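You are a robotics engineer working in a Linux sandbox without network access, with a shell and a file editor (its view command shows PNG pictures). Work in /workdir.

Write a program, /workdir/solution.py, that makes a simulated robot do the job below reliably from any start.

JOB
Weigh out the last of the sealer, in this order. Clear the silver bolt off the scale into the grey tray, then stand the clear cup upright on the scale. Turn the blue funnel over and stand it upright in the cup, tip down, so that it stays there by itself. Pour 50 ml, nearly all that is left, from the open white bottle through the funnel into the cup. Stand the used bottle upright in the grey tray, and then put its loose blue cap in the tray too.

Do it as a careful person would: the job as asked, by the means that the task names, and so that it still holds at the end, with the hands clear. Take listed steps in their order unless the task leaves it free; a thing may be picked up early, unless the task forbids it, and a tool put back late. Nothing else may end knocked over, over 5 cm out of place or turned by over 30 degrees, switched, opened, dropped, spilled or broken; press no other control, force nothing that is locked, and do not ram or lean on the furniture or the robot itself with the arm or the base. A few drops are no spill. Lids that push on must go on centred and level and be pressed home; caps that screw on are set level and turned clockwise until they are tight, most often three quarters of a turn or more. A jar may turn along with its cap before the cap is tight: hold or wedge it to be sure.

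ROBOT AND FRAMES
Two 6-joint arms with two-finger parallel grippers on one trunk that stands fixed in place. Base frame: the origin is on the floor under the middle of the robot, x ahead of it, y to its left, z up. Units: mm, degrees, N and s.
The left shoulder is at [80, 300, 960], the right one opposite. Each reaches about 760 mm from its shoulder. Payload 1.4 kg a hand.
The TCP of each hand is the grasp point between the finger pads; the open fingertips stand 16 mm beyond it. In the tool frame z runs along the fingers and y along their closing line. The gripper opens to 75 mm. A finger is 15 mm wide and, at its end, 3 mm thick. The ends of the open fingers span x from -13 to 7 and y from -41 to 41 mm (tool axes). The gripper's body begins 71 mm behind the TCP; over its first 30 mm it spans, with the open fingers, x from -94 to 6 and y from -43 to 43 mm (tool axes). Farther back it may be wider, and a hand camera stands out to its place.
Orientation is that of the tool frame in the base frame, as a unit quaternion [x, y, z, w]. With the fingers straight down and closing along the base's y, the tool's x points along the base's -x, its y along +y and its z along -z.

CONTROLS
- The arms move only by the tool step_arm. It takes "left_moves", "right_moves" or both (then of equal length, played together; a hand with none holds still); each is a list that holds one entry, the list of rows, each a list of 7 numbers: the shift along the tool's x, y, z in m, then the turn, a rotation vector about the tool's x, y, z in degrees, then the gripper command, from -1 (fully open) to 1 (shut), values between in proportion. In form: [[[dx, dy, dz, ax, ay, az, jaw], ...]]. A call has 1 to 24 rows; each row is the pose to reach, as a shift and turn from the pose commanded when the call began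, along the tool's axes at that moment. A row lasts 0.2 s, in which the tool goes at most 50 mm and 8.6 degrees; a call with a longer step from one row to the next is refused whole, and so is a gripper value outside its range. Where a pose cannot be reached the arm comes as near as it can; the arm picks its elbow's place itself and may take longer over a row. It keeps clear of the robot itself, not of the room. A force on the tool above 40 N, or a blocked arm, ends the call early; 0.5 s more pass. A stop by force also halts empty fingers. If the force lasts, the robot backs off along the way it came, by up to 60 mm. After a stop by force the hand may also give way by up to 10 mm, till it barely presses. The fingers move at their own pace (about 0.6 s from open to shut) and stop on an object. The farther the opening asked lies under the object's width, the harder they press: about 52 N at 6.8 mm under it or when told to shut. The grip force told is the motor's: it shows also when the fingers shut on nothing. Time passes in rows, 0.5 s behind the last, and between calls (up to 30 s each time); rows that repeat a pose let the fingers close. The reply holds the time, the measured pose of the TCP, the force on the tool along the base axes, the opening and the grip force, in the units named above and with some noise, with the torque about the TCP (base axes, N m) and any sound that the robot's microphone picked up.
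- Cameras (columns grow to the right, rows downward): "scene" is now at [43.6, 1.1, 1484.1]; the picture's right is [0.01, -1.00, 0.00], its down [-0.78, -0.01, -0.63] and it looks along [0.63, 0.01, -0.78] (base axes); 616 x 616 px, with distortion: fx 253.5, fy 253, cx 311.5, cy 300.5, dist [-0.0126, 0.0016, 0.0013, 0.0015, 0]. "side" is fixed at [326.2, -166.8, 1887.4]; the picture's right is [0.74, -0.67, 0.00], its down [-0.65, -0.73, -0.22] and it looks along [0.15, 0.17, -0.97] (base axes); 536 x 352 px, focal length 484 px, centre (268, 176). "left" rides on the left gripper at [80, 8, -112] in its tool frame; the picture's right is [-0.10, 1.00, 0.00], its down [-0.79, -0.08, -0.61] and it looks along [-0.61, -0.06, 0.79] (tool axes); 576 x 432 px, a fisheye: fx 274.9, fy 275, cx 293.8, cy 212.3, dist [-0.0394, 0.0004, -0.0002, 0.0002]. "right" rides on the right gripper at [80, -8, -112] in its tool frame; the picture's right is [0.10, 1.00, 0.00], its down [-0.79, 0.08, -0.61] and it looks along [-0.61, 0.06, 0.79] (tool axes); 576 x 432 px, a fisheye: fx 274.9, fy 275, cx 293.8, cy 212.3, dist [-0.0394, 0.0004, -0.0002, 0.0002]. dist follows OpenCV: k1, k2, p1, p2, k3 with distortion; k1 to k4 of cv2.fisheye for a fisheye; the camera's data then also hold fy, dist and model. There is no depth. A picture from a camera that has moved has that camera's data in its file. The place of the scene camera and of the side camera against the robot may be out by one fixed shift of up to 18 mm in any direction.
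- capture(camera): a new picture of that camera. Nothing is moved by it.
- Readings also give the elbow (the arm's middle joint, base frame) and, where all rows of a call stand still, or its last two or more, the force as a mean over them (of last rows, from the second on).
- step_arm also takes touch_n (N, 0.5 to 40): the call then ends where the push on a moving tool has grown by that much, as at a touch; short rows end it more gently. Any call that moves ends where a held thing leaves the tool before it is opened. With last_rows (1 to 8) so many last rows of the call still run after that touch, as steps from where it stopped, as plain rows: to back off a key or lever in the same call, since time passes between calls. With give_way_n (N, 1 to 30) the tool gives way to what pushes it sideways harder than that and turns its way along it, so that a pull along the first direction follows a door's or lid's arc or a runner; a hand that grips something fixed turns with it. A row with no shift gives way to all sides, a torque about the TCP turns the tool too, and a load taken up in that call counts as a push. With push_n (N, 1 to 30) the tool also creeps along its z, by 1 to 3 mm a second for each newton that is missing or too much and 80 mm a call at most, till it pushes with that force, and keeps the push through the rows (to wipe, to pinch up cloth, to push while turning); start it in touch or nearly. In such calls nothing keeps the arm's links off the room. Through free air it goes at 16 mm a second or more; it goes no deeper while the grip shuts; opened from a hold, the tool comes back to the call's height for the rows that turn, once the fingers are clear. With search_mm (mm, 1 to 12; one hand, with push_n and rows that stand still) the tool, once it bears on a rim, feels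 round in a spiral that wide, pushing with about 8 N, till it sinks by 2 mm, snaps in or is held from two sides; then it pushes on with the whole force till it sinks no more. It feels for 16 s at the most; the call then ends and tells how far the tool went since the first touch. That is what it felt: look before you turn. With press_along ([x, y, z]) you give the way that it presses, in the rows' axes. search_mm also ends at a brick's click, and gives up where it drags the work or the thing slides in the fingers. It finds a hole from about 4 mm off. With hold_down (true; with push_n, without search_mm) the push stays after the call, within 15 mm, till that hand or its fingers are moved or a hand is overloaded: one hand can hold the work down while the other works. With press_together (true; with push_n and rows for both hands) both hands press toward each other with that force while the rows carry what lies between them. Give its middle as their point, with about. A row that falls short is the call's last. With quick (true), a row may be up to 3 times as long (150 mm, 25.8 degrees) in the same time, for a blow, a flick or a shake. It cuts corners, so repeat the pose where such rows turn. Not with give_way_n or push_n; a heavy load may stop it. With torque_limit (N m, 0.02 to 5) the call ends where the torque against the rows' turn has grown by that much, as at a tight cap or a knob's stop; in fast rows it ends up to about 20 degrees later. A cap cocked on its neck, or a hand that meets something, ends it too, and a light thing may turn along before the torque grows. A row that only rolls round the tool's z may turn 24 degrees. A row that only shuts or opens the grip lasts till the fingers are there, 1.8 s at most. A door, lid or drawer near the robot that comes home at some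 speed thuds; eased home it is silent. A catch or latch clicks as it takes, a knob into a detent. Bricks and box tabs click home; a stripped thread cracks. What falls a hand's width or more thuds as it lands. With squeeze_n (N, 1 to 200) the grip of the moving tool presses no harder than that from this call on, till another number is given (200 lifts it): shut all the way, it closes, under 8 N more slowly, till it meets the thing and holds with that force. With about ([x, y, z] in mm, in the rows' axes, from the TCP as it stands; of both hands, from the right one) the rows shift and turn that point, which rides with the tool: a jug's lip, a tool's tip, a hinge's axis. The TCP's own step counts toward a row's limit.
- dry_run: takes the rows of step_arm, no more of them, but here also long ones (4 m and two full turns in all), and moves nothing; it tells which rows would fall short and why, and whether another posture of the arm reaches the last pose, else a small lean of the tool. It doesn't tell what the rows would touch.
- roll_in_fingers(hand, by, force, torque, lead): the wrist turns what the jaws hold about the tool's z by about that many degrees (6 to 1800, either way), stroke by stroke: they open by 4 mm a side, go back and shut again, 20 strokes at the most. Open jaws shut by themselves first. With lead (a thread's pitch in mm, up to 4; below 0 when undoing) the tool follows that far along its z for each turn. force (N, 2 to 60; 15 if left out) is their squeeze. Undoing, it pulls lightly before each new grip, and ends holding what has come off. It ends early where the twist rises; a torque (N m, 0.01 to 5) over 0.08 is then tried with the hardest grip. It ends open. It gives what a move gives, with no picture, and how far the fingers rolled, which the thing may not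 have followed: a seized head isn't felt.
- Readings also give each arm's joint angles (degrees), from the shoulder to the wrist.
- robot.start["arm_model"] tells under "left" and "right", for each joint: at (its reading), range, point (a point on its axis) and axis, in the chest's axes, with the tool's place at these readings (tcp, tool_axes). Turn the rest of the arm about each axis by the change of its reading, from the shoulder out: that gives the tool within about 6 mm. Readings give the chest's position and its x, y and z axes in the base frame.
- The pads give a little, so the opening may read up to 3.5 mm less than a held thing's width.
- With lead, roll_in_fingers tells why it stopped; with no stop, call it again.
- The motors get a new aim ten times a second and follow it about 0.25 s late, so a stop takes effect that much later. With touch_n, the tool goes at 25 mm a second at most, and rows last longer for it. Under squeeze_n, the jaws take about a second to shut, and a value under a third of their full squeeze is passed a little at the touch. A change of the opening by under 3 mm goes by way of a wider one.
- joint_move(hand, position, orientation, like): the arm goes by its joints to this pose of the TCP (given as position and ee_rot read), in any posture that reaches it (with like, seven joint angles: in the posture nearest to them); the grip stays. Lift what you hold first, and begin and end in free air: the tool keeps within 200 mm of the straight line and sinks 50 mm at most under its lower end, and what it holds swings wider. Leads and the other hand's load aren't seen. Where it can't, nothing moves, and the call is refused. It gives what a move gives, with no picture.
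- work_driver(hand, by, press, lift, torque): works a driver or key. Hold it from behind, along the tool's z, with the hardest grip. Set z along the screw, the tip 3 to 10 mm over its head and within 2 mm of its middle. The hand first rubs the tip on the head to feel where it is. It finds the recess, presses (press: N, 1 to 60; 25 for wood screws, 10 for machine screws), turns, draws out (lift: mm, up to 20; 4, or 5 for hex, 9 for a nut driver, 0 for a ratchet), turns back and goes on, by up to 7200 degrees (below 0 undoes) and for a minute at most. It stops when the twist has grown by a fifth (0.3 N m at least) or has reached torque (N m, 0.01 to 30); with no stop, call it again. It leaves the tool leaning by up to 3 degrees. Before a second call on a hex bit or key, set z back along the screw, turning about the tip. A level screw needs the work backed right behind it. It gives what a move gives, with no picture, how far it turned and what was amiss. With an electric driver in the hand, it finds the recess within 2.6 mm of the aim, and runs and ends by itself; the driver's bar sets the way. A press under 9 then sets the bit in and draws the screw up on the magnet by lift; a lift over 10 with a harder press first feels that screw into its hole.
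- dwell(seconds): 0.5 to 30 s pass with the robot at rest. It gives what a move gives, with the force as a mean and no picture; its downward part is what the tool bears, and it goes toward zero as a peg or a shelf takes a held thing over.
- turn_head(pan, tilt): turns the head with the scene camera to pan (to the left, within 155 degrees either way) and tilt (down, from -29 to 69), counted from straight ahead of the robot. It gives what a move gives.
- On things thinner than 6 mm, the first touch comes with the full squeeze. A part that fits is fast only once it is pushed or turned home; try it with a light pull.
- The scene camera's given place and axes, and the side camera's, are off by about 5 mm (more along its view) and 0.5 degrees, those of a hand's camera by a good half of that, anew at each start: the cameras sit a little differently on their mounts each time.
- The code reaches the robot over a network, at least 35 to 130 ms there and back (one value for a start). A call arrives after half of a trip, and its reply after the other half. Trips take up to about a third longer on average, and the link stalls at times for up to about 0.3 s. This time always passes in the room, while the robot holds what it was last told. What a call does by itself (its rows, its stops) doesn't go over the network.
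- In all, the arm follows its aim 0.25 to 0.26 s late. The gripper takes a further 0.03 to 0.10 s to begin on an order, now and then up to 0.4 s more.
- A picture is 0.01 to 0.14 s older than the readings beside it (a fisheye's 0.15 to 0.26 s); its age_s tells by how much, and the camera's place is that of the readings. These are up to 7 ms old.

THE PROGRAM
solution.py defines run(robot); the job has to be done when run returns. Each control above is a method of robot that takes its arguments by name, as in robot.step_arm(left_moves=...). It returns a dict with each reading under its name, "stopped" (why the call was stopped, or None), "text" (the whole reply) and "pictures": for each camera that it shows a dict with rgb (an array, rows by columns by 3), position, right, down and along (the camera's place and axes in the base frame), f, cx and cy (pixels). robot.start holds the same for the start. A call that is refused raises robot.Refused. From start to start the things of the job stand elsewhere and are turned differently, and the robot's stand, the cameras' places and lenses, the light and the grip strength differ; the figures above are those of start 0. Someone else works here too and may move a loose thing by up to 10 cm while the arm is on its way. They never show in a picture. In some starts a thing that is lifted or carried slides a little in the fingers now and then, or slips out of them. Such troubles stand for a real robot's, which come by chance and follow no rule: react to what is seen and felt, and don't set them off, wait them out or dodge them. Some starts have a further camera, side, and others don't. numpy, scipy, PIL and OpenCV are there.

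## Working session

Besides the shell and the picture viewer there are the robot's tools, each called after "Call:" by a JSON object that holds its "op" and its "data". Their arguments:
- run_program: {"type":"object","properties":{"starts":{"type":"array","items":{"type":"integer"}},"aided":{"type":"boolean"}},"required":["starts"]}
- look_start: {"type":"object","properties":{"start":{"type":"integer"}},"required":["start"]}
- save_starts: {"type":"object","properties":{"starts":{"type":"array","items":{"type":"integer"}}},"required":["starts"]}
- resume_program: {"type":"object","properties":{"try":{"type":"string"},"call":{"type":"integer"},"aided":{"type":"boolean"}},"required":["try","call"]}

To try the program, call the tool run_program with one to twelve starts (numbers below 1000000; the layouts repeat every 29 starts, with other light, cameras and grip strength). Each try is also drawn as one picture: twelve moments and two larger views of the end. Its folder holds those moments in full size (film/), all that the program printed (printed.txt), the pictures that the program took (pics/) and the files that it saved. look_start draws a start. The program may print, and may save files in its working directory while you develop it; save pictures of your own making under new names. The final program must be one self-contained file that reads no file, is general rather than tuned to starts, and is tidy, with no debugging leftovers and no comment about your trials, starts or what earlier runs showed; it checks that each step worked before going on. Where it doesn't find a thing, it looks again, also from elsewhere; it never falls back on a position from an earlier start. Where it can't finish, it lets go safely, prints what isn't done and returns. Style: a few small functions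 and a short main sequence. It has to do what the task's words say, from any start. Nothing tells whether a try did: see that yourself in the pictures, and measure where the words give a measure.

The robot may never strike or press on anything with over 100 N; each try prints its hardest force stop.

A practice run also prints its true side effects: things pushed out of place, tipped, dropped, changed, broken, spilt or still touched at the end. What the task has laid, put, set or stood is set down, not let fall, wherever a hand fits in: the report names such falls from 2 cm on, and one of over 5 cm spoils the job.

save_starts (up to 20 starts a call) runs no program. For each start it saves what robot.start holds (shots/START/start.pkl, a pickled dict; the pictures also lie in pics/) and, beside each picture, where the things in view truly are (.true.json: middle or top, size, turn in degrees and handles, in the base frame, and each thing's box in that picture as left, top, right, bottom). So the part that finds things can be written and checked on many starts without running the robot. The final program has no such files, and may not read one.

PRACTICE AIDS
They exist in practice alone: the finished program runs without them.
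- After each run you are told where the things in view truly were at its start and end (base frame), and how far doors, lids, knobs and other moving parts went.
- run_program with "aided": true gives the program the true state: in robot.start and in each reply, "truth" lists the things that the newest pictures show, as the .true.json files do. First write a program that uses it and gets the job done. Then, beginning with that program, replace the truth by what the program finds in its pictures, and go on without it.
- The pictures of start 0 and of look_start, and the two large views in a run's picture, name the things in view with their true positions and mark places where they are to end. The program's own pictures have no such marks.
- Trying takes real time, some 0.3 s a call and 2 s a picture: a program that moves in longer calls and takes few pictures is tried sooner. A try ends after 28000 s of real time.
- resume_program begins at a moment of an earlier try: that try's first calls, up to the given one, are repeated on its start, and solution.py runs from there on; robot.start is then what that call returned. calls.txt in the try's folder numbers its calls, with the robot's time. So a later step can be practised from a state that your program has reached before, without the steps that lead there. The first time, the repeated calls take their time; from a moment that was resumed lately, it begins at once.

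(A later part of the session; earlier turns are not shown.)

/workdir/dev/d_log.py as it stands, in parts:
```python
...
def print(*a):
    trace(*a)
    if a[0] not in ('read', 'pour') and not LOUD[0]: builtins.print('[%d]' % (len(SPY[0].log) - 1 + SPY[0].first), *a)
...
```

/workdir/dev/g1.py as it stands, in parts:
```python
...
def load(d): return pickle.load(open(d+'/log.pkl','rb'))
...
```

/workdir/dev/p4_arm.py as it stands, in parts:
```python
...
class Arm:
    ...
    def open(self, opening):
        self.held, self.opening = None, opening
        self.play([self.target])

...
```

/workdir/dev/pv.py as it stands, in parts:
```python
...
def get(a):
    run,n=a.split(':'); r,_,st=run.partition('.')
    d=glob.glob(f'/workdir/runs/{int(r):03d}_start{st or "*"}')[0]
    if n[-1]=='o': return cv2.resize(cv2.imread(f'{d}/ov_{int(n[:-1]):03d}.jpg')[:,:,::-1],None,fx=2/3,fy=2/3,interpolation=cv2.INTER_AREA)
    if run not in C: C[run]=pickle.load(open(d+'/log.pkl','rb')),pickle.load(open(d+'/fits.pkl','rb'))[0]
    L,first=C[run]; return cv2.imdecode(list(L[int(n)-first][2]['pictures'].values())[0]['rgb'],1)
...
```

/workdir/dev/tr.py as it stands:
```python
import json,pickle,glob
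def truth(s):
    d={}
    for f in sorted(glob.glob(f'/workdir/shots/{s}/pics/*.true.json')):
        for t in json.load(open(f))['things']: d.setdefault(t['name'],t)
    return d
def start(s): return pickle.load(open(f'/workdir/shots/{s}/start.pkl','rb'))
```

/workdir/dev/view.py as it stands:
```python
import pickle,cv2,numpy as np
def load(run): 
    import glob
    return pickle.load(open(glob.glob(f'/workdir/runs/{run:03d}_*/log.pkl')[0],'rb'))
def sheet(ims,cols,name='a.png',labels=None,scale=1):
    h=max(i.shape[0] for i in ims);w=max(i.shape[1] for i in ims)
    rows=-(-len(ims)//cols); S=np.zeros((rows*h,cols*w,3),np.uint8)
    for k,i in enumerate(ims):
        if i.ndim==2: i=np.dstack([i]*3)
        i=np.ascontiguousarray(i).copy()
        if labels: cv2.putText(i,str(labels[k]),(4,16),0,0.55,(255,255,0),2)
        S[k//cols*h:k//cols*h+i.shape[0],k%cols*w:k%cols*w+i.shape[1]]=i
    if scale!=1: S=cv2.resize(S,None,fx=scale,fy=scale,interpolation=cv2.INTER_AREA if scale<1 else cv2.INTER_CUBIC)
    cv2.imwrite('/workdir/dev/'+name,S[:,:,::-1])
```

```bash
cd /workdir/dev && cat p6_task.py; cat d_log.py
```

```text
# ---------------------------------------------------------------- picking and placing

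TOP_MERIT = 400


def backed(T, mm):
    return T @ pose((0, 0, -mm))


def merit(arm, T, gap, load=None, ignore=(), ways=()):
    """How good a tool pose is for reach and for room, with the shifts that lead to it; below 0 it will not do."""
    poses = [T] + [moved(T, way) for way in ways]
    reach, room = min(arm.slack(T) - 2, *map(arm.slack, poses)), 23
    for P in poses:
        if min(reach, room) >= 0:
            room = min(room, arm.room(P, gap, load, ignore, landing=True) + 3)
    return -1 if min(reach, room) < 0 else TOP_MERIT - 2 * max(12 - reach, 0) - (23 - room) ** 3 / 70


def best(options, what):
    """The option with the highest merit among (merit, option)."""
    value, option = max(options, key=lambda x: x[0], default=(-1, None))
    if value < 0:
        raise Trouble(f"no room or no reach {what}")
    return option


Grip = namedtuple("Grip", "cost T skew opening widths standoff")
# For things that stand: the heights to aim at and the pitches of the hand, best first; how far it stops short of its aim;
# its opening; the range of held widths; the length of the approach.
HOLDS = {cup: ([(48, pitch) for pitch in (55, 50, 60, 45, 65, 40)], 0, 75, (52, 70), 65),
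         funnel: ([(98, pitch) for pitch in (40, 45, 35, 50, 30)], 0, 45, (7, 18), 60),
         cap: ([(11, pitch) for pitch in (66, 74, 58, 82, 50)], 8, 60, (27, 36), 45),
         bottle: ([(95, 17), (105, 14), (105, 22), (88, 21), (105, 27), (78, 26)], 0, 75, (58, 69), 65)}
SQUEEZE = {bolt: 35, cup: 20, funnel: 35, bottle: 35, cap: 25}


def grips(arm, thing):
    """Ways to take a thing at rest. The bolt is taken end to end or by its shank, which turns square to fingers set askew."""
    x, y, _ = place = middle(thing)
    floor = floor_at(place)
    if thing is bolt:
        along, pitches = bearing(thing.T[:3, 2]), range(42, 80, 6)
        over = pose((x, y, floor + 15), turn("z", along))
        return [Grip(abs(pitch - 60) / 5 + 12, over @ pose((0, -5 * np.sign(side), 0), aim(side, pitch)), 0, 75, (50, 62), 45)
                for side, pitch in product((90, -90), pitches)] + [
                Grip(abs(pitch - 60) / 5 + abs(skew) + abs(at) / 3, over @ pose((at, 0, 0), aim(side + skew, pitch)), skew,
                     36 + abs(skew) / 4, (5, 21), 45)
                for (side, at), pitch, skew in product(((0, -5), (0, -12), (180, 2), (180, 12)), pitches, range(-30, 31, 15))]
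    holds, short, *rest = HOLDS[thing]
    return [Grip(2 * rank + abs(swing) / 10, backed(pose((x, y, floor + height), aim(arm.heading(place) + swing, pitch)), short), 0, *rest)
            for rank, (height, pitch) in enumerate(holds) for swing in range(-60, 61, 15)]


def hold(thing, T, skew):
    """Pose of the tool in the frame of a thing, once the fingers have closed at T."""
    return inv(thing.T) @ moved(T, 0, -UP * skew)


def laid(thing, grip, place, yaw, nod=0):
    """Pose in which a thing touches down, with the hand steeper by nod; a funnel held by its rim goes on its side."""
    T = resting(thing, place, yaw) @ grip @ pose(axes=turn("y", nod)) @ inv(grip)
    if thing is funnel and grip[2, 3] < 40:
        T = T @ pose((-50, 0, 0), turn("y", 113) @ turn("z", 180 - bearing(grip[:3, 3])))
    return moved(T, UP * (floor_at(place) - put(T, thing.skin)[:, 2].min()))


def landing(arm, thing, grip, width, spots):
    """The best (merit, pose of the thing) for putting a thing held by grip down at one of spots, each (cost, place)."""
    heading, gap = bearing((laid(thing, grip, spots[0][1], 0) @ grip)[:3, 2]), release_gap(width)
    options = [(cost + abs(swing) / 10 + nod / 4, laid(thing, grip, place, arm.heading(place) + swing - heading, nod))
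               for cost, place in spots for swing in range(-75, 76, 15) for nod in ((0, 8, 16) if thing is bolt else (0,))]
    found = (-1, thing.T)
    for cost, P in sorted(((cost + crowding(thing, P), P) for cost, P in options), key=lambda x: x[0]):
        T = P @ grip
        value = TOP_MERIT
        if value - cost > found[0]:
            value = merit(arm, T, gap, (thing, grip), ways=[UP * 30, UP * 60])
        if value - cost > found[0]:
            value = min(value, merit(arm, backed(T, 55), gap, ignore=[thing], ways=[25 * T[:3, 2]]))
            found = max(found, (value - cost, P), key=lambda x: x[0])
    return found


def rate_grips(arm, thing, spots=None):
    """The grips that will do for a thing, as (merit, grip), given that it is then to be put down at one of spots."""
    options = sorted(((merit(arm, g.T, g.opening, ignore=[thing], ways=[-g.standoff * g.T[:3, 2]]) - g.cost, g)
                      for g in grips(arm, thing)), key=lambda x: x[0])
    kinds = {(round(g.T[2, 2], 2), g.widths): (value, g) for value, g in options if value >= 0}
    if not spots:
        return list(kinds.values())
    ends = [(value, landing(arm, thing, hold(thing, g.T, g.skew), np.mean(g.widths), spots(arm, thing))[0], g) for value, g in kinds.values()]
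    return [((value + end) / 2, g) for value, end, g in ends if end >= 0]


def release_gap(width):
    return min(width + 12, 75)


def approach(bench, arm, thing, grip):
    """Bring the open fingers round a thing, looking again and again on the way. Tell whether it stayed where it was."""
    arm.opening, before, place, axis = grip.opening, backed(grip.T, grip.standoff), middle(thing), thing.T[:3, 2]
    above, around = moved(before, UP * max(80, .7 * thing.height)), backed(grip.T, 6)
    for move, T in ((arm.travel, above), (arm.glide, before), (arm.glide, around)):
        move(moved(T, middle(thing) - place))
        bench.look(arm, thing)
        if size(middle(thing) - place) > 12 or size(np.cross(axis, thing.T[:3, 2])) > .25:
            if T is around:
                arm.glide(before)
            return False
    arm.settle(moved(grip.T, middle(thing) - place))
    return True


def pick(bench, arm, thing, spots=None):
    for _ in range(5):
        grip = best(rate_grips(arm, thing, spots), f"for the {arm.side} hand to move the {thing.name}")
        if approach(bench, arm, thing, grip):
            arm.close_on(thing, grip.widths, SQUEEZE[thing])
            arm.grip = hold(thing, arm.T, grip.skew)
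            arm.glide(moved(arm.target, UP * 30), 10)
            return
    raise Trouble(f"the {thing.name} keeps moving")


def set_down(bench, arm, spots, *watched):
    """Put what the hand holds down at the best of its spots, let go, draw back and see that it is there."""
    thing = arm.held
    for looks in range(4):
        T = best([landing(arm, thing, arm.grip, arm.gap, spots(arm, thing))], f"to put the {thing.name} down") @ arm.grip
        above = moved(T, UP * 60)
        if looks and (size(between(arm.T, above)) < (15, 10)).all():
            break
        arm.travel(above)
        bench.look(arm, *watched)
    arm.glide(above)
    arm.settle(moved(T, UP * 10), 2)
    arm.glide(moved(T, -UP), 5)
    arm.open(release_gap(arm.gap))
    thing.T = resting(thing, middle(thing), bearing(thing.T[:3, 2 if thing is bolt else 0]))
    arm.glide(backed(arm.target, 55))
    arm.glide(moved(arm.target, UP * 40))
    bench.look(arm, thing)


TRAY_GRID = np.array(list(product(range(-65, 66, 13), range(-39, 40, 13), [0])))
TRAY_PLAN = {}


def rehearse(arm, thing, places):
    """Imagine a thing put down at the best of these places in the tray, and tell the merit of that."""
    holds = [arm.grip] if arm.held is thing else {round(g.T[2, 2], 2): hold(thing, g.T, 0) for g in grips(arm, thing)}.values()
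    spots = [(0, put(tray.T, place)) for place in places]
    value, thing.T = max((landing(arm, thing, hold, 2 * thing.radius(10), spots) for hold in holds), key=lambda x: x[0])
    return value


def share_tray(arm):
    """Plan the places in the tray that leave most room to put down the bottle and, beside it, the cap."""
    was, top = (bottle.T, cap.T), 0
    for place in product((-50, 50, -38, 38, -13, 13), (-24, 24), [0]):
        value = rehearse(arm, bottle, [place])
        if value >= 0 and value + TOP_MERIT > top + 3:
            value += rehearse(arm, cap, [p for p in TRAY_GRID if size(p - place) > 80 and not (p % 26).any()])
            if value > top:
                top = value
                TRAY_PLAN.update({thing: put(inv(tray.T), thing.T[:3, 3]) for thing in (bottle, cap)})
        bottle.T, cap.T = was


def crowding(thing, T):
    """How much the bolt at T would be in the way of the things that go into the tray after it."""
    gaps = [size((put(T, thing.skin) - put(tray.T, place))[:, :2]).min() for place in TRAY_PLAN.values() if thing is bolt]
    return sum(min(max(52 - gap, 0) ** 2 / 5, 80) for gap in gaps)


def tray_spots(arm, thing):
    weight = 1 if thing is bottle else .1
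    return [(weight * size(place - TRAY_PLAN.get(thing, place)), put(tray.T, place)) for place in TRAY_GRID]


def pan_spots(arm, thing):
    """The middle of the pan, drawn toward the right arm: for the cup where it is far to pour, for the bolt to be in reach."""
    place = put(scale.T, (0, 18, 0))
    way = (min(arm.base, arm.other.base, key=lambda base: base[1]) - place) * (1, 1, 0)
    return [(0, place + way / size(way) * (62 if thing is bolt else np.clip((size(way) - 590) / 3, 0, 30)))]


def bench_spots(arm, thing):
    """Places on the bare bench, the better the nearer they are to the front of the scale."""
    places = [np.array([x, y, BENCH]) for x in range(340, 620, 30) for y in range(-320, 321, 40)]
    return [(size(place - put(scale.T, (0, -170, 0))) / 8, place) for place in places
            if not any(on_top(box, place, -50) for box in (scale, tray, *KEEP_OUT))]


def prospect(arm, thing, spots):
    return max([-1] + [value for value, _ in rate_grips(arm, thing, spots)])


def take(bench, arm, thing, spots=None):
    """Get a thing into a hand; where that hand is cramped or cannot reach it, it is first put in a better place."""
    if not bench.holder(thing):
        direct = prospect(arm, thing, spots)
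        relay = pan_spots if thing is bolt and on_top(scale, middle(bolt)) else bench_spots
        for helper in (arm, arm.other):
            if direct + 35 < TOP_MERIT and direct + 35 < prospect(helper, thing, relay):
                pick(bench, helper, thing, relay)
                set_down(bench, helper, relay)
                bench.park()
                break
        pick(bench, arm, thing, spots)
    return bench.holder(thing)


# ---------------------------------------------------------------- the steps of the job

def stow(bench, thing):
    set_down(bench, take(bench, bench.right, thing, tray_spots), tray_spots, tray)


def clear_bolt(bench):
    share_tray(bench.right)
    stow(bench, bolt)


def stow_bottle(bench):
    share_tray(bench.right)
    stow(bench, bottle)


def stow_cap(bench):
    stow(bench, cap)


def stand_cup(bench):
    set_down(bench, take(bench, bench.left, cup, pan_spots), pan_spots, scale)


PINCH = pose((51, 0, 11), turn("y", -32) @ turn("z", -90) @ turn("y", -38))


def pass_funnel(bench):
    """The left hand, holding the spout, turns the funnel's mouth to the right hand, which pinches the rim."""
    left, right = bench.arms
    offers = [pose((470, 90, 990), aim(-105, -170, spin)) @ pose(-UP * 50) @ left.grip for spin in range(0, 360, 10)]
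    left.travel(max(offers, key=left.slack))
    bench.look(left)
    pinch = max((pose(axes=turn("z", a)) @ PINCH for a in range(40, 321, 10)), key=lambda P: right.slack(funnel.T @ P))
    right.opening = 36
    right.travel(backed(funnel.T @ pinch, 60))
    for standoff in (40, 0):
        bench.look(right)
        right.settle(backed(funnel.T @ pinch, standoff), 2)
    right.close_on(funnel, (2, 12), SQUEEZE[funnel])
    left.open(45)
    left.glide(backed(left.target, 60))
    bench.look(right)
    bench.park()


def over_cup(arm, yaw, height):
    """Tool pose with the funnel's tip this high over its seat. Higher up it leans toward the hand, to spare the arm's reach."""
    across = turn("z", bearing((seated(yaw) @ arm.grip)[:3, 2]))[:, 1]
    spout = moved(seated(yaw) @ pose(UP * funnel.height), UP * height, -across * max(height - 15, 0) / 6)
    return spout @ pose(-UP * funnel.height) @ arm.grip


def seat_funnel(bench):
    """Stand the funnel on its tip in the middle of the cup."""
    arm = bench.right
    yaw = best([(min(merit(arm, over_cup(arm, yaw, height), 50, ignore=[funnel]) for height in (0, 45, 95))
                 + arm.slack(over_cup(arm, yaw, 0)) / 10, yaw) for yaw in range(0, 360, 5)], "to put the funnel in the cup")
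    arm.travel(over_cup(arm, yaw, 95))
    for height, within in ((80, 3), (15, 2.5), (5, 1)):
        bench.look(arm, cup)
        arm.settle(over_cup(arm, yaw, height), within)
    arm.glide(over_cup(arm, yaw, 0), 3)
    arm.open(16)
    arm.open(50)
    arm.glide(backed(arm.target, 50), 8)
    funnel.lost = True


def stand_funnel(bench):
    if take(bench, bench.left, funnel) is bench.left:
        pass_funnel(bench)
    seat_funnel(bench)


def tip(axes, by):
    """A bottle's axes after tipping it further by so many degrees."""
    return Rotation.from_rotvec(turn("z", bearing(axes[:, 2]))[:, 1] * by, degrees=True).as_matrix() @ axes


def pouring(arm, axes, height):
    """Tool pose that holds the bottle with these axes and its mouth this high over the funnel's."""
    return pose(funnel.T[:3, 3] + UP * height, axes) @ pose(-UP * (bottle.height + 8)) @ arm.grip


def stream_room(arm, T):
    """How far the stream passes from a hand that holds the bottle at T."""
    hand = put(T, np.vstack(hand_parts(arm.gap)[:3])) - put(T @ inv(arm.grip), UP * bottle.height)
    return size(hand[hand[:, 2] < -8, :2]).min(initial=99)


def plan_pour(arm):
    """The axes of the level bottle, and the least height of its mouth, that leave the arm free to tip it and dry."""
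    options = []
    for swing, spin in product(range(40, 161, 10), range(-110, -19, 10)):
        level = aim(arm.heading(middle(funnel)) + swing, 0, spin - bearing(arm.grip[:3, 2]))
        for height in range(45, 105, 5):
            poses = [pouring(arm, tip(level, by), height + lift) for by, lift in ((19, 0), (10, 0), (0, 0), (-20, 30))]
            reach, dry = min(map(arm.slack, poses)), min(stream_room(arm, T) for T in poses[:2])
            if reach > 1 and dry > 15 and min(arm.room(T, arm.gap, (bottle, arm.grip)) for T in poses) > 19:
                options.append((100 - height + 2 * min(reach, 10) + 2 * min(dry, 30), (level, height)))
                break
    return best(options, "to pour")


def reading_places(arm):
    """Poses from which a free hand's camera sees the scale's display."""
    poses = [pose(put(scale.T, (*DISPLAY, 205)) - turn("z", heading)[:, 0] * away, aim(heading, 62))
             for away in (150, 190, 230) for heading in (-65, -85, -45)]
    return [T for T in poses if arm.slack(T) > 3 and arm.room(T, arm.gap) > 25]


def read_scale(bench):
    """What the scale shows; where that is not legible, the free hand looks from other places."""
    for T in reading_places(bench.left) + [bench.rest_pose(bench.left)]:
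        for arm in bench.arms:
            grams = read_display(bench.look(arm))
            if grams is not None:
                return grams
        bench.left.travel(T)
    raise Trouble("the scale's display is not legible")


def weigh(bench, enough=np.inf):
    """Watch the scale till it stands still, or shows enough."""
    readings = [read_scale(bench)]
    while readings[-1] < enough and readings[-3:].count(readings[-1]) < 3 and len(readings) < 15:
        bench.left.wait(.6)
        readings.append(read_scale(bench))
    return readings[-1]


def pour(bench):
    """Tip the bottle in ever smaller steps till the scale has gained the dose."""
    arm = take(bench, bench.right, bottle, tray_spots)
    bench.look(arm)
    level, height = plan_pour(arm)
    print("pour", bearing(level[:, 2]) - arm.heading(middle(funnel)), height, stream_room(arm, pouring(arm, tip(level, 10), height)), min(arm.slack(pouring(arm, tip(level, by), height)) for by in (0, 19)))
    arm.travel(pouring(arm, tip(level, -20), height + 30))
    bench.look(arm, cup, funnel)
    try:
        for lift in (20, 0):
            arm.settle(pouring(arm, tip(level, -3), height + lift), 5)
        for T in reading_places(bench.left)[:1]:
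            bench.left.travel(T)
        grams = weigh(bench)
        bench.tare = grams if bench.tare is None else bench.tare
        for _ in range(25):
            missing = bench.tare + DOSE - grams
            if missing <= 0 or tilt(bottle.T) > 122:
                break
            arm.grams = GRAMS[bottle] - DOSE + missing
            bench.look(arm)
            arm.settle(pouring(arm, tip((arm.target @ inv(arm.grip))[:3, :3], np.clip(missing / 6, 1, 3)), height), 7)
            grams = max(grams, weigh(bench, bench.tare + DOSE))
    finally:
        arm.follow([arm.target, pouring(arm, tip(level, -2), height + 15), pouring(arm, tip(level, -20), height + 30)], 15)
    bench.poured = weigh(bench) - bench.tare
    print("poured", bench.poured)


DOSE = 50


def to_do(bench):
    """The steps that are not done, in their order, going by what was last seen: (words, thing, step)."""
    def placed(thing, box):
        return not (thing.lost or box.lost or bench.holder(thing)) and rests(thing, box)

    steps = [("clear the bolt into the tray", bolt, clear_bolt, placed(bolt, tray)),
             ("stand the cup on the scale", cup, stand_cup, placed(cup, scale) and tilt(cup.T) < 10),
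             ("stand the funnel in the cup", funnel, stand_funnel, placed(funnel, scale) and tilt(funnel.T) > 158),
             (f"pour {DOSE} ml", bottle, pour, bench.poured >= DOSE - 2),
             ("stand the bottle in the tray", bottle, stow_bottle, placed(bottle, tray) and tilt(bottle.T) < 10),
             ("put the cap in the tray", cap, stow_cap, placed(cap, tray))]
    return [step[:3] for step in steps if not step[3]]


def attempt(bench, step, tries=1):
    """Do a step and tell whether it went through; after a mishap, free the empty hands and lift both clear."""
    for _ in range(tries):
        try:
            step(bench)
            return True
        except (Trouble, bench.robot.Refused) as trouble:
            print("Trouble:", trouble)
        for arm in bench.arms:
            for move in (arm.view, arm.draw_back):
                with suppress(Trouble, bench.robot.Refused):
                    move()
    return False


def free_hands(bench, keep=None):
    for arm in bench.arms:
        if arm.held not in (None, keep):
            set_down(bench, arm, bench_spots)
    bench.park()


def work(bench):
    """Look the bench over and do the first step that is not done, till none is left or one keeps failing."""
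    bench.survey()
    while to_do(bench) and bench.begun.count(to_do(bench)[0]) < 5:
        bench.begun.append(to_do(bench)[0])
        _, thing, step = bench.begun[-1]
        free_hands(bench, keep=thing)
        attempt(bench, step)
        bench.survey()


def run(robot):
    bench = Bench(robot)
    if attempt(bench, Bench.wake, 2):
        attempt(bench, work, 3)
        attempt(bench, free_hands, 2)
    for words, _, _ in to_do(bench):
        print("Not done:", words)


# ================================================================ development only
import pickle, traceback, time, base64, builtins
np.set_printoptions(precision=1, suppress=True, linewidth=200)
NAMES = {scale: 'kitchen scale', tray: 'scrap tray', funnel: 'funnel', bottle: 'laminate sealer bottle', cap: 'lid', cup: 'mixing cup', bolt: 'bolt'}
SPY = [None]; FITS = {}
LOUD = [False]
def trace(*a):
    with open('trace.txt', 'a') as f: builtins.print('[%d]' % (len(SPY[0].log) - 1 + SPY[0].first), *a, file=None if LOUD[0] else f)
def print(*a):
    trace(*a)
    if a[0] not in ('read', 'pour') and not LOUD[0]: builtins.print('[%d]' % (len(SPY[0].log) - 1 + SPY[0].first), *a)
class Spy:
    def __init__(s, robot):
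        s.r, s.start, s.Refused, s.log, s.truth, s.first = robot, robot.start, robot.Refused, [('start', {}, dict(robot.start))], {}, 0
        s.all = {t['name']: t for t in robot.start.get('truth') or []}
    def __getattr__(s, name):
        def f(**k):
            try: r = getattr(s.r, name)(**k)
            except s.Refused as e:
                print('REFUSED', name, e); raise
            s.log.append((name, k, dict(r)))
            for t in r.get('truth') or []:
                o = s.all.get(t['name']); s.all[t['name']] = t
                if o and t['name'] in NAMES.values() and abs(np.r_[np.subtract(o['centre'], t['centre']), o['tilt'] - t['tilt']]).max() > 1: trace('      true', t['name'], np.array(t['centre']), 'tilt', t['tilt'], 'yaw', t['yaw'])
            if name == 'capture': s.truth = {t['name']: t for t in r.get('truth') or []}
            if r.get('stopped'): print('STOP', r['stopped'])
            elif 'sound' in r.get('text', '') or 'heard' in r.get('text', ''): print('SOUND', [l for l in r['text'].splitlines() if 'sound' in l or 'heard' in l])
            return r
        return f
def OFFSET():
    t = SPY[0].all.get('kitchen scale'); return middle(scale) - t['centre'] if t and scale.T is not None else np.zeros(3)
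_locate = locate
def locate(t, views, places):
    f = _locate(t, views, places); tt = SPY[0].all.get(NAMES[t])
    trace('locate', t.name, len(views), len(places), '%.2f' % f, tt and put(t.T, (10.5 * (t is funnel), 0, t.height / 2)) - tt['centre'] - OFFSET(), tt and t is bolt and round((bearing(t.T[:3, 2]) - tt['yaw'] + 90) % 360 - 90))
    return f
def overlay(v, k=1.5):
    im = cv2.resize(v.lens["rgb"], None, fx=k, fy=k, interpolation=cv2.INTER_CUBIC)
    for t in known():
        rows, _ = in_sight(v, t)
        if not len(rows): continue
        uv, n, off, w = nearest_edges(v, rows, 1.3)
        for u, x in zip((uv + .5) * k - .5, w): cv2.circle(im, tuple(np.round(u).astype(int)), 1, (0, 200, 0) if x > .4 else (255, 0, 0), -1)
    return im
def report(view, tag, n):
    cv2.imwrite('ov_%03d.jpg' % n, overlay(view)[:, :, ::-1])
    out = []; FITS[n] = (view.T, np.packbits(view.open), {t.name: t.T for t in known()})
    for t in known():
        f, sh = support([view], t); tt = SPY[0].truth.get(NAMES[t])
        if sh > .1: out.append('%s %.2f/%.1f' % (t.name[:3], f, sh) + (' (%.0f %.0f %.0f)' % tuple(put(t.T, (10.5 * (t is funnel), 0, t.height / 2)) - tt['centre'] - OFFSET()) + (' t%.0f/%.0f' % (tilt(t.T), tt['tilt']) if t is not bolt and (tt['tilt'] or tilt(t.T) > .5) else '') if tt else ''))
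    trace(tag, '; '.join(out))
_look = Bench.look
def look_(self, arm, *a, **k):
    LAST[:] = []
    try: return _look(self, arm, *a, **k)
    finally:
        if LAST: report(LAST[0], 'look %s err %s %s gap %.1f' % (arm.side[0], *between(arm.reading, arm.T), arm.gap), LAST[1])
LAST = []; _unveil = Arm.unveil
def unveil_(s, view): LAST[:] = view, len(SPY[0].log) - 1 + SPY[0].first; return _unveil(s, view)
Arm.unveil = unveil_
_settle = Arm.settle
def settle_(s, T, *a):
    n = len(SPY[0].log); _settle(s, T, *a); trace('settle', a, len(SPY[0].log) - n, *between(T, s.T))
Arm.settle = settle_
_follow = Arm.follow
def follow_(s, P, *a): _follow(s, P, *a); trace('moved', *between(P[-1], s.T))
Arm.follow = follow_
Bench.look = look_
def dump_state(bench, name):
    st = dict(things={t.name: t.T for t in [*THINGS, *KEEP_OUT]}, lost={t.name: t.lost for t in THINGS}, plan={t.name: p for t, p in TRAY_PLAN.items()}, bench={k: v for k, v in vars(bench).items() if k not in ('robot', 'left', 'right', 'arms', 'begun')},
              arms=[{k: (v.name if isinstance(v, Thing) else v) for k, v in vars(a).items() if k not in ('robot', 'other')} for a in bench.arms], call=len(SPY[0].log) - 1 + SPY[0].first, step=name)
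    pickle.dump(st, open('state_%s.pkl' % name, 'wb')); pickle.dump(st, open('state_%d.pkl' % st['call'], 'wb'))
    trace('==', name, 'cpu %.0f' % time.process_time())
def load_state(robot, st):
    bench = Bench.__new__(Bench); bench.robot = robot; vars(bench).update(st['bench'], begun=[])
    bench.arms = bench.left, bench.right = Arm.__new__(Arm), Arm.__new__(Arm)
    by = {t.name: t for t in [*THINGS, *KEEP_OUT]}
    for n, T in st['things'].items():
        if n in by: by[n].T = T
    for n, l in st['lost'].items(): by[n].lost = l
    TRAY_PLAN.update({by[n]: p for n, p in st['plan'].items()})
    for a, o, d in zip(bench.arms, bench.arms[::-1], st['arms']):
        vars(a).update(d); a.robot, a.other, a.held = robot, o, by.get(d['held'])
    return bench
def spied(f):
    def g(bench, *a, **k):
        dump_state(bench, f.__name__); return f(bench, *a, **k)
    g.__name__, g.__doc__ = f.__name__, f.__doc__
    return g
for _n in 'clear_bolt stand_cup stand_funnel seat_funnel pour stow_bottle stow_cap'.split():
    if _n in globals(): globals()[_n] = spied(globals()[_n])
_run = run
RESUME = None
def run(robot):
    spy = SPY[0] = Spy(robot)
    try:
        if RESUME:
            st = pickle.loads(base64.b64decode(RESUME[0])); spy.first = st['call']; bench = load_state(spy, st)
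            for n in RESUME[1]: globals()[n](bench)
        else: _run(spy)
    except Exception: builtins.print(traceback.format_exc())
    finally:
        for _, _, r in spy.log:
            for p in (r.get('pictures') or {}).values():
                if isinstance(p['rgb'], np.ndarray) and p['rgb'].ndim == 3: p['rgb'] = cv2.imencode('.png', p['rgb'])[1]
        pickle.dump(spy.log, open('log.pkl', 'wb')); pickle.dump((spy.first, FITS), open('fits.pkl', 'wb'))
        print('end cpu %.0f' % time.process_time())
```

```bash
cd /workdir && ls runs | tail -14; awk -F'[][]' '$2>=338 && $2<=392' runs/018_start144/trace.txt | cut -c1-260; cat runs/018_start144/printed.txt; cat dev/pv.py
```

```text
016_start158
016_start163
018_start11
018_start137
018_start144
018_start171
018_start191
018_start200
018_start210
018_start212
018_start214
018_start217
018_start218
018_start29
[338] moved [-0.1  1.1 -2.4] [0.2 0.2 0.1]
[339] moved [ 0.3  0.2 -2.7] [0.2 0.2 0.1]
[341] look r err [-15.6  -0.1  -1.7] [-0.8 -1.7 -0.6] gap 74.0 sca 0.84/0.4; tra 0.53/0.4 (3 -5 1); fun 0.67/0.7 (11 -19 0) t179/180; bot 0.62/0.8 (-1 -8 -1); cup 0.21/1.0 (1 -0 0)
[342] moved [-1.4 -0.2  1.3] [-0.1 -0.4  0. ]
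[346] look l err [-11.    4.6  -4.4] [-1.5  3.5  2.2] gap 74.7 sca 0.74/0.9 (0 0 0); tra 0.79/0.8 (3 -5 1); fun 0.67/0.4 (10 -20 0) t179/180; bot 0.40/0.9 (-1 -8 -1); cap 0.82/1.0 (-0 -2 0); cup 0.89/0.7 (0 -1 0); bol 0.10/0.3 (4 -1 0)
[348] look r err [-15.4  -3.3  -2.4] [-0.8 -2.   0.3] gap 74.0 sca 0.65/0.9 (0 0 0); tra 0.64/0.9 (3 -5 1); fun 0.56/0.3 (11 -19 0) t179/180; bot 0.25/1.0 (-1 -7 -1); cap 0.71/1.0 (0 -2 0); cup 0.81/0.6 (1 -0 0); bol 0.13/1.0 (4 -1 0)
[348] locate bottle 3 9 0.51 [ 1.8 -0.8 -1.5] False
[348] == stow_cap cpu 129
[349] moved [ 0.7 -0.5  0.7] [ 0.1  0.2 -0.3]
[351] look r err [-16.1   3.7   2. ] [ 0.2 -2.1  0.3] gap 59.9 sca 0.78/0.9 (0 0 0); tra 0.66/0.4 (3 -4 1); fun 0.55/0.3 (11 -19 0) t179/180; cap 0.77/1.0 (1 -1 0); cup 0.67/0.5 (1 -0 0)
[352] moved [0.6 0.3 0.3] [0.  0.3 0. ]
[354] look r err [-16.    5.4   2.5] [ 0.1 -2.   0.4] gap 59.9 sca 0.61/0.6 (0 0 0); tra 0.78/0.3 (3 -4 1); cap 0.75/1.0 (3 -0 0); cup 0.47/0.4 (2 -0 0)
[355] moved [1.6 0.5 1.8] [ 0.5 -0.2  0.1]
[357] look r err [-16.1   5.9   2.4] [ 0.1 -1.9  0.5] gap 59.9 sca 0.61/0.5 (0 0 0); tra 0.74/0.2 (3 -4 1); cap 0.62/1.0 (3 0 0); cup 0.69/0.3 (2 -0 0)
[358] moved [-0.3 -0.3  0.2] [ 0.3  0.2 -0.1]
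[358] settle () 1 [-0.3 -0.3  0.2] [ 0.3  0.2 -0.1]
[359]       true lid [412. -33. 808.] tilt 0 yaw -90.0
[361]       true lid [409. -36. 835.] tilt 2 yaw -90.0
[361] moved [-1.1 -1.3 -1.9] [-0.3  0.4 -0.1]
[362]       true lid [ 469. -176.  815.] tilt 28 yaw -62.0
[362] STOP stopped in row 16 (right hand): the held thing left the tool; the commanded pose is now the measured one
[362] Trouble: the right arm stopped: stopped in row 16 (right hand): the held thing left the tool; the commanded pose is now the measured one
[363]       true lid [ 456. -183.  808.] tilt 0 yaw -77.0
[368] moved [-1.3  2.5  3.1] [ 0.1 -0.1  0. ]
[369] moved [-1.3  0.3  2.3] [ 0.2 -0.3  0.1]
[373] look l err [-10.9   4.5  -4.1] [-1.5  3.4  2.3] gap 74.7 sca 0.70/0.9 (0 0 0); tra 0.79/0.8 (3 -4 1); fun 0.67/0.4 (11 -20 0) t179/180; bot 0.51/0.9 (2 -1 -1); cap 0.04/0.9 (128 -25 3); cup 0.88/0.7 (1 -1 0); bol 0.13/0.3 (4 -1 0)
[375] look r err [-17.   -1.9   0.6] [-1.  -2.   0.3] gap 75.1 sca 0.70/0.9 (0 0 0); tra 0.65/0.9 (3 -4 1); fun 0.53/0.3 (11 -19 0) t179/180; bot 0.60/1.0 (2 -0 -1); cap 0.01/0.5 (129 -24 3); cup 0.79/0.7 (1 -0 0); bol 0.11/1.0 (4 -1 0)
[375] locate cap 3 9 0.78 [ 1.1 -1.4  0. ] False
[375] == stow_cap cpu 140
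[376] moved [0.9 3.9 2.4] [ 0.4 -0.2  0.3]
[378] look r err [-15.5   3.6   2.3] [-0.3 -2.   0.2] gap 59.9 sca 0.61/0.8 (0 0 0); tra 0.52/0.9 (3 -5 1); fun 0.50/0.2 (11 -20 0) t179/180; bot 0.57/1.0 (3 -0 -1); cap 0.78/1.0 (2 -2 0); cup 0.79/0.6 (2 -1 0); bol 0.08/0.7 (4 -1 0)
[379] moved [-1.   2.2  3.3] [ 0.3 -0.1  0.1]
[381] look r err [-16.1   4.9   2.1] [-0.4 -2.1  0.5] gap 59.9 sca 0.65/0.7 (0 0 0); tra 0.45/0.6 (3 -5 1); fun 0.43/0.1 (11 -20 0) t179/180; bot 0.63/0.8 (2 -0 -1); cap 0.72/1.0 (0 -3 0); cup 0.91/0.2 (1 -1 0)
[382] moved [-0.8  1.9  2.7] [ 0.4 -0.2  0. ]
[384] look r err [-16.5   4.9   2.1] [-0.4 -2.1  0.5] gap 59.9 sca 0.70/0.6 (0 0 0); tra 0.43/0.6 (3 -5 1); fun 0.57/0.2 (10 -20 0) t179/180; bot 0.61/0.8 (2 -0 -1); cap 0.60/1.0 (-0 -3 0); cup 0.75/0.2 (1 -1 0)
[385] moved [-0.5  1.9  2.7] [ 0.4 -0.2  0. ]
[388] settle () 4 [-0.8  0.4 -0.3] [-0.1  0.2  0. ]
[389]       true lid [ 456. -185.  808.] tilt 0 yaw -78.0
[391]       true lid [ 457. -184.  840.] tilt 0 yaw -78.0
[391] moved [-0.5  0.6  1.7] [ 0.1 -0.1  0.3]
[392]       true lid [ 613. -267.  873.] tilt 1 yaw -107.0
[392] moved [0.9 1.9 2.7] [ 0.3 -0.5 -0.2]
[322] poured 50
[362] STOP stopped in row 16 (right hand): the held thing left the tool; the commanded pose is now the measured one
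[362] Trouble: the right arm stopped: stopped in row 16 (right hand): the held thing left the tool; the commanded pose is now the measured one
[415] end cpu 157
# python3 pv.py 11.4:25 11.7:51 ...  raw pictures from logs
import sys,glob,pickle,cv2
from view import sheet
C={}
def get(a):
    run,n=a.split(':'); r,_,st=run.partition('.')
    d=glob.glob(f'/workdir/runs/{int(r):03d}_start{st or "*"}')[0]
    if n[-1]=='o': return cv2.resize(cv2.imread(f'{d}/ov_{int(n[:-1]):03d}.jpg')[:,:,::-1],None,fx=2/3,fy=2/3,interpolation=cv2.INTER_AREA)
    if run not in C: C[run]=pickle.load(open(d+'/log.pkl','rb')),pickle.load(open(d+'/fits.pkl','rb'))[0]
    L,first=C[run]; return cv2.imdecode(list(L[int(n)-first][2]['pictures'].values())[0]['rgb'],1)
A=sys.argv[1:]; sheet([get(a) for a in A],min(3,len(A)),labels=A,scale=.85 if len(A)>2 else 1.2)
```

```bash
cd /workdir/dev && python3 pv.py 18.144:351o 18.144:354o 18.144:357o 18.144:384o 18.144:394o 18.144:375o && python3 - <<'E'
import pickle
L=pickle.load(open('/workdir/runs/018_start144/log.pkl','rb'))
for n in (358,359,360,361,362,363,389,390,391,392):
    r=L[n][2]; print(n,L[n][0],r.get('right_finger_gap'),r.get('right_gripper_force'),r.get('right_position'),r.get('right_ft_force'))
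E
grep -n -i -B1 -A12 "side" /workdir/runs/018_start144/*.txt | head -40; ls /workdir/runs/018_start144 | grep -v -e ov_ -e state_
```

```text
358 step_arm 59.9 0.1 [416.7, -33.8, 815.7] [-3.9, -1.4, 2.1]
359 step_arm 32.2 21.9 [419.2, -33.1, 816.3] [-2.6, -2.0, -0.2]
360 dwell 32.2 21.4 [419.2, -33.1, 816.3] [-2.4, -1.9, 0.8]
361 step_arm 32.2 21.2 [416.2, -34.6, 843.4] [-1.2, -1.3, -3.2]
362 step_arm 16.6 0.1 [592.1, -207.9, 905.2] [12.4, 1.3, 1.2]
363 dwell 0.0 45.1 [591.6, -206.3, 904.3] [1.1, -0.6, -0.5]
389 step_arm 32.6 22.8 [458.1, -186.5, 815.8] [4.2, 1.2, 0.0]
390 dwell 32.6 22.5 [458.1, -186.5, 815.8] [4.1, 1.3, 0.1]
391 step_arm 32.6 22.3 [459.9, -186.0, 847.3] [-3.9, -0.6, -1.4]
392 step_arm 32.6 21.9 [616.2, -270.2, 880.9] [4.2, 0.3, 1.2]
calls.txt
film
film.png
fits.pkl
log.pkl
pics
printed.txt
solution.py
trace.txt
```

View /workdir/dev/a.png

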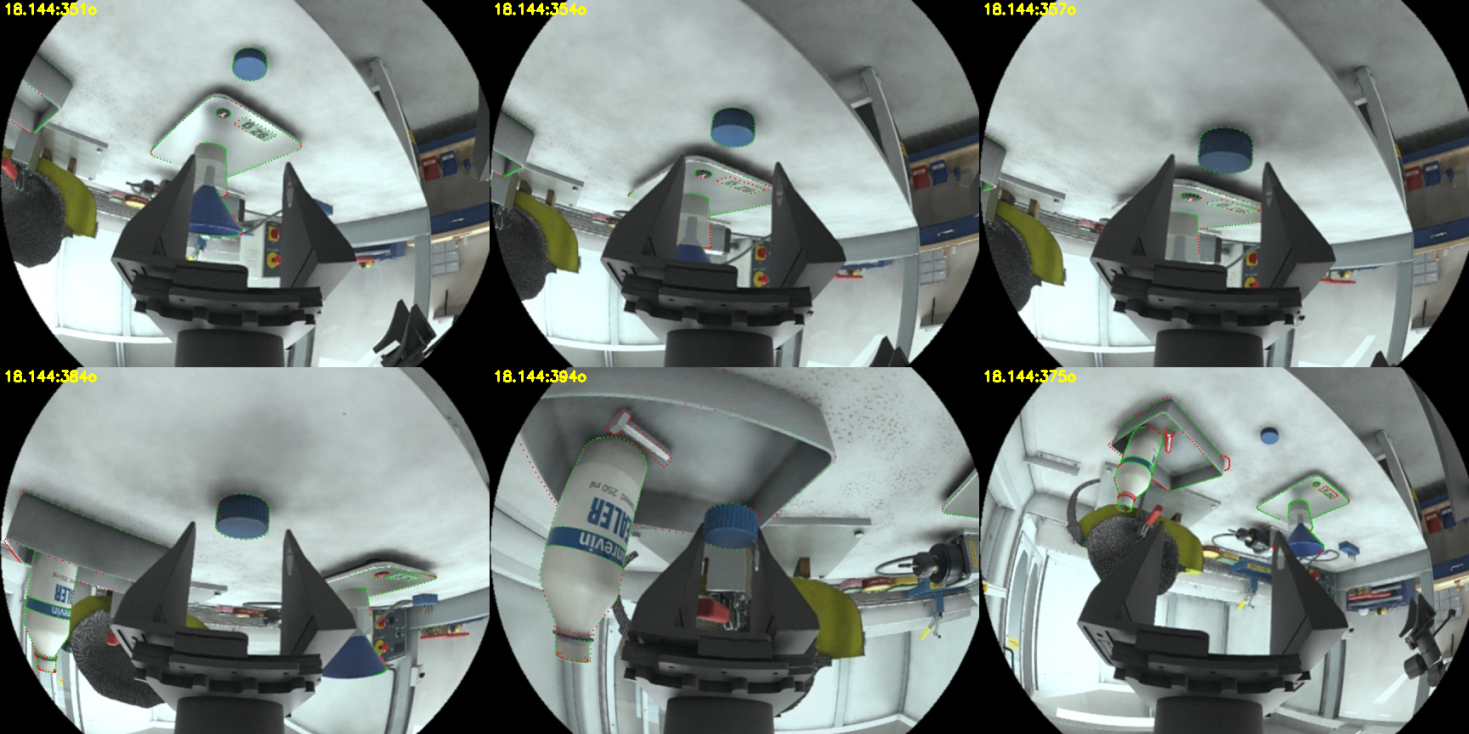

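```bash
cd /workdir/dev && mkdir -p old5 && cp p[0-9]_*.py d_log.py old5/ && awk 'length>120 {print FILENAME":"FNR": "length}' p[0-9]_*.py | wc -l; awk 'length>120 {print FILENAME":"FNR": "$0}' p[0-9]_*.py; cat ed.py; grep -n "pour" mock.py; cat mk.sh; python3 -m pyflakes --version; python3 -m pycodestyle --version
```

```text
37
p1_geometry.py:88: SOFTNESS = np.array([0, .5, .6, 4.4, 5, 7]) / 1000  # degrees that it gives for a gram, for each mm that a degree lifts it
p1_geometry.py:122: HAND_BODY = [loft((-66, -94, 7, -45, 45), (-101, -94, 7, -45, 45)), loft((-101, -76, -12, -32, 32), (-200, -76, -12, -32, 32)),
p1_geometry.py:123:              loft((-112, -12, 70, -12, 12), (-128, -12, 70, -12, 12)), loft((-104, 70, 100, -18, 18), (-134, 70, 100, -18, 18))]
p2_things.py:100:                     rows.append(edge([(s * np.cos(a), s * np.sin(a), z) for s, z in self.profile[i:i + 2][::sign]], self.kind))
p2_things.py:106: scale = Box("scale", (170, 220, 18), [frame(169, 219, 20, 18, ANY), frame(60, 23.5, 1, 18, ANY, DISPLAY), ring(9, 20, DARK, BUTTON)])
p3_vision.py:11:         red, green, blue = np.moveaxis(self.rgb * 200 / np.percentile(self.rgb[::4, ::4], 85, axis=(0, 1)).clip(1), 2, 0)
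p3_vision.py:54:         return across, (across.clip(0) ** 2 - along ** 2 * (.5 + rows[:, 8] / 2)) / (gu ** 2 + gv ** 2 + 1) * sample(self.open, uv)
p3_vision.py:102:             J = np.hstack([((x is thing) - (x is view)) * np.c_[push, np.radians(np.cross(rows[:, :3] - x.T[:3, 3], push))]
p3_vision.py:212:             on, around = sample(image, view.pixels(bolt_probes(view, T) + shifts[:, None])).reshape(-1, 2, 4, 9).swapaxes(0, 1)
p3_vision.py:221:     rough = sorted((likeliest(place, yaw, square(24, 4)) for place in places for yaw in range(0, 360, 15)), key=lambda x: -x[0])
p3_vision.py:264:     *_, (rival, _), (fit, grams) = sorted((max(cv2.matchTemplate(patch, display_image(grams, blur), cv2.TM_CCOEFF_NORMED).max()
p4_arm.py:33:         self.reading = pose(reply[self.side + "_position"], Rotation.from_quat(reply[self.side + "_ee_rot"]).as_matrix())
p4_arm.py:52:         return np.array([np.r_[between(self.T @ self.mount, self.posed(self.q, self.bias + e) @ self.mount)] for e in np.eye(12) / 10]).T * 10
p4_arm.py:76:         links = [np.vstack([p + ball for p in np.linspace(wrist, end, n)]) for end, n in ((put(T, -WRIST_TO_TCP), 2), (elbow, 6))]
p4_arm.py:130:         run = np.cumsum([0] + [max(size(shift) / speed, size(spin) / min(6.5, speed / 3), 1e-6) for shift, spin in steps])
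p5_look.py:13:     return pose(tip, turn("z", toward) @ turn("y", lean) @ turn("z", yaw - toward) @ turn("x", 180)) @ pose(-UP * funnel.height)
p5_look.py:31:         poses = [seated(bearing(thing.T[:3, 0]), lean, toward) for lean in (1, 8, 13, 18) for toward in range(0, 360, 20)]
p5_look.py:32:         fit = best_fit(views, thing, [T for view in views for T in scan(view, thing, poses, square(6, 3))[:2]], spread((5, 5, 1), 4))
p5_look.py:45:     expected = thing is bolt and rests(bolt, scale) if was is None else size(middle(thing) - put(was, UP * thing.height / 2)) < 15
p5_look.py:115:         doubts = adjust([top, *hands], things, {**dict.fromkeys([top, *hands], spread(8, 1)), **dict.fromkeys(things, SLIDING),
p5_look.py:172:         for doubt, reaches, cost in ((spread(3, 1.5), (3, 2, 1.5, 1), 0), (spread(25, 25), (12, 9, 6, 4, 3, 2, 1.5, 1), .06)):
p6_task.py:30: # For things that stand: the heights to aim at and the pitches of the hand, best first; how far it stops short of its aim;
p6_task.py:40:     """Ways to take a thing at rest. The bolt is taken end to end or by its shank, which turns square to fingers set askew."""
p6_task.py:46:         return [Grip(abs(pitch - 60) / 5 + 12, over @ pose((0, -5 * np.sign(side), 0), aim(side, pitch)), 0, 75, (50, 62), 45)
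p6_task.py:48:                 Grip(abs(pitch - 60) / 5 + abs(skew) + abs(at) / 3, over @ pose((at, 0, 0), aim(side + skew, pitch)), skew,
p6_task.py:50:                 for (side, at), pitch, skew in product(((0, -5), (0, -12), (180, 2), (180, 12)), pitches, range(-30, 31, 15))]
p6_task.py:52:     return [Grip(2 * rank + abs(swing) / 10, backed(pose((x, y, floor + height), aim(arm.heading(place) + swing, pitch)), short), 0, *rest)
p6_task.py:73:                for cost, place in spots for swing in range(-75, 76, 15) for nod in ((0, 8, 16) if thing is bolt else (0,))]
p6_task.py:93:     ends = [(value, landing(arm, thing, hold(thing, g.T, g.skew), np.mean(g.widths), spots(arm, thing))[0], g) for value, g in kinds.values()]
p6_task.py:131:         T = best([landing(arm, thing, arm.grip, arm.gap, spots(arm, thing))], f"to put the {thing.name} down") @ arm.grip
p6_task.py:153:     holds = [arm.grip] if arm.held is thing else {round(g.T[2, 2], 2): hold(thing, g.T, 0) for g in grips(arm, thing)}.values()
p6_task.py:174:     gaps = [size((put(T, thing.skin) - put(tray.T, place))[:, :2]).min() for place in TRAY_PLAN.values() if thing is bolt]
p6_task.py:184:     """The middle of the pan, drawn toward the right arm: for the cup where it is far to pour, for the bolt to be in reach."""
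p6_task.py:263:     """Tool pose with the funnel's tip this high over its seat. Higher up it leans toward the hand, to spare the arm's reach."""
p6_task.py:273:                  + arm.slack(over_cup(arm, yaw, 0)) / 10, yaw) for yaw in range(0, 360, 5)], "to put the funnel in the cup")
p6_task.py:353:     print("pour", bearing(level[:, 2]) - arm.heading(middle(funnel)), height, stream_room(arm, pouring(arm, tip(level, 10), height)), min(arm.slack(pouring(arm, tip(level, by), height)) for by in (0, 19)))
p6_task.py:372:         arm.follow([arm.target, pouring(arm, tip(level, -2), height + 15), pouring(arm, tip(level, -20), height + 30)], 15)
def sub(f,*pairs):
    s=open('/workdir/dev/'+f).read()
    for a,b in zip(pairs[::2],pairs[1::2]):
        assert s.count(a)==1,(s.count(a),a)
        s=s.replace(a,b)
    open('/workdir/dev/'+f,'w').write(s)
def swap(f,start,end,new):
    s=open('/workdir/dev/'+f).read()
    assert s.count(start)==1,start
    i=s.index(start); j=s.index(end,i+1) if end else len(s)
    open('/workdir/dev/'+f,'w').write(s[:i]+new+s[j:])
export OMP_NUM_THREADS=1
timeout 1500 python3 mock.py "range(0,29,2)" > o1 2>&1 &
timeout 1500 python3 mock.py "range(1,29,2)" > o2 2>&1; wait
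cat o1 o2 | sed -E 's/ l:cup.*r:bottle/ r:bottle/; s/ R[01]\.[0-9].* poured//' | sort -n
python3.13: No module named pyflakes
python3.13: No module named pycodestyle
```

```bash
cd /workdir && awk -F'[][]' '$2>=36 && $2<=92' runs/018_start212/trace.txt | grep -v moved | cut -c1-230
```

```text
[36]       true bolt [542.  61. 827.] tilt 0 yaw 152.0
[40] locate bolt 1 9 0.90 [-1.2  0.3 -0.5] 1
[40] look l err [-3.6 -1.5 -6.6] [ 4.6 -0.  -2.3] gap 20.3 sca 0.62/0.9 (0 0 0); tra 0.71/0.9 (1 -5 1); fun 0.66/0.3 (-0 -0 1); bot 0.55/1.0 (1 -1 0); cap 0.80/0.9 (0 -1 0); bol 0.64/1.0 (-2 -0 -0)
[45] locate bolt 1 9 0.87 [-1.7 -4.1 -0.5] 4
[45] look r err [-7.   0.6  5.4] [ 1.  -3.2  0.3] gap 74.9 sca 0.79/1.0 (0 0 0); fun 0.75/0.8 (-0 1 1); cap 0.85/0.5 (0 -1 0); cup 0.76/1.0 (-1 -0 0); bol 0.22/1.0 (-1 -4 -0)
[46]       true bolt [596.  55. 827.] tilt 0 yaw 142.0
[48] look r err [-7.6  2.2  6.5] [ 0.8 -3.1  0.5] gap 74.9 sca 0.78/0.9 (0 0 0); fun 0.67/0.6 (-0 1 1); cap 0.76/1.0 (-0 -0 0); cup 0.52/1.0 (-1 0 0); bol 0.10/1.0 (-56 3 -0)
[51] look r err [-6.4  0.6  5.9] [ 0.7 -3.2  0.3] gap 74.9 sca 0.73/0.9 (0 0 0); fun 0.65/0.2 (-0 1 1); cap 0.74/0.6 (0 -1 0); cup 0.54/0.9 (-1 -0 0); bol 0.06/1.0 (-55 3 -0)
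[56] settle () 5 [1.9 0.3 1.4] [ 0.4 -0.5 -0.1]
[58] Trouble: the right hand missed the bolt
[70] look l err [-6.6 -2.5 -3.8] [ 3.   1.3 -2.6] gap 74.6 sca 0.68/1.0 (0 0 0); tra 0.74/0.7 (1 -5 1); fun 0.79/1.0 (-0 0 1); bot 0.59/1.0 (1 -1 0); cap 0.77/1.0 (0 -1 0); cup 0.74/1.0 (-1 -0 0); bol 0.12/1.0 (-55 2 -0)
[72] look r err [-6.3 -7.2  7.6] [-1.  -3.6  0.3] gap 74.9 sca 0.74/0.9 (0 0 0); tra 0.61/1.0 (1 -4 1); fun 0.63/1.0 (0 1 1); bot 0.51/1.0 (1 -0 0); cap 0.80/1.0 (0 -0 0); cup 0.95/1.0 (-1 0 0); bol 0.23/1.0 (-55 3 -0)
[72] locate bolt 3 9 0.73 [-3.3  0.6 -0.5] -4
[72] == clear_bolt cpu 67
[75] locate bolt 1 9 0.87 [-2.3 -2.4 -0.5] 5
[75] look r err [-8.1  0.2  7.5] [ 0.7 -3.   0.1] gap 74.9 sca 0.73/0.8 (0 0 0); fun 0.78/1.0 (-0 1 1); cup 0.74/1.0 (-1 0 0); bol 0.34/1.0 (-2 -2 -0)
[78] look r err [-8.7  1.5  8. ] [ 0.7 -3.1  0.3] gap 74.9 sca 0.80/1.0 (0 0 0); fun 0.74/0.5 (-0 2 1); cup 0.47/1.0 (-1 1 0); bol 0.31/1.0 (-3 -2 -0)
[81] look r err [-8.  -0.2  7.5] [ 0.6 -3.1  0.1] gap 74.9 sca 0.61/0.9 (0 0 0); fun 0.69/0.4 (-1 1 1); cup 0.51/0.8 (-1 1 0); bol 0.27/1.0 (-3 -2 -0)
[83] settle () 2 [-0.2  1.2  0.3] [-0.1  0.   0.1]
[86]       true bolt [595.  56. 854.] tilt 0 yaw 142.0
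[87]       true bolt [ 600. -317.  942.] tilt 16 yaw 91.0
[88]       true bolt [ 592. -317.  868.] tilt 16 yaw 91.0
[90] look r err [-5.9 -5.5  7.7] [-0.7 -3.2  0.1] gap 56.7 sca 0.89/0.2 (0 0 0); tra 0.82/0.9 (1 -4 1); bol 0.19/0.7 (-4 -4 2)
[91]       true bolt [ 590. -317.  867.] tilt 16 yaw 91.0
[92]       true bolt [ 591. -319.  822.] tilt 16 yaw 91.0
```

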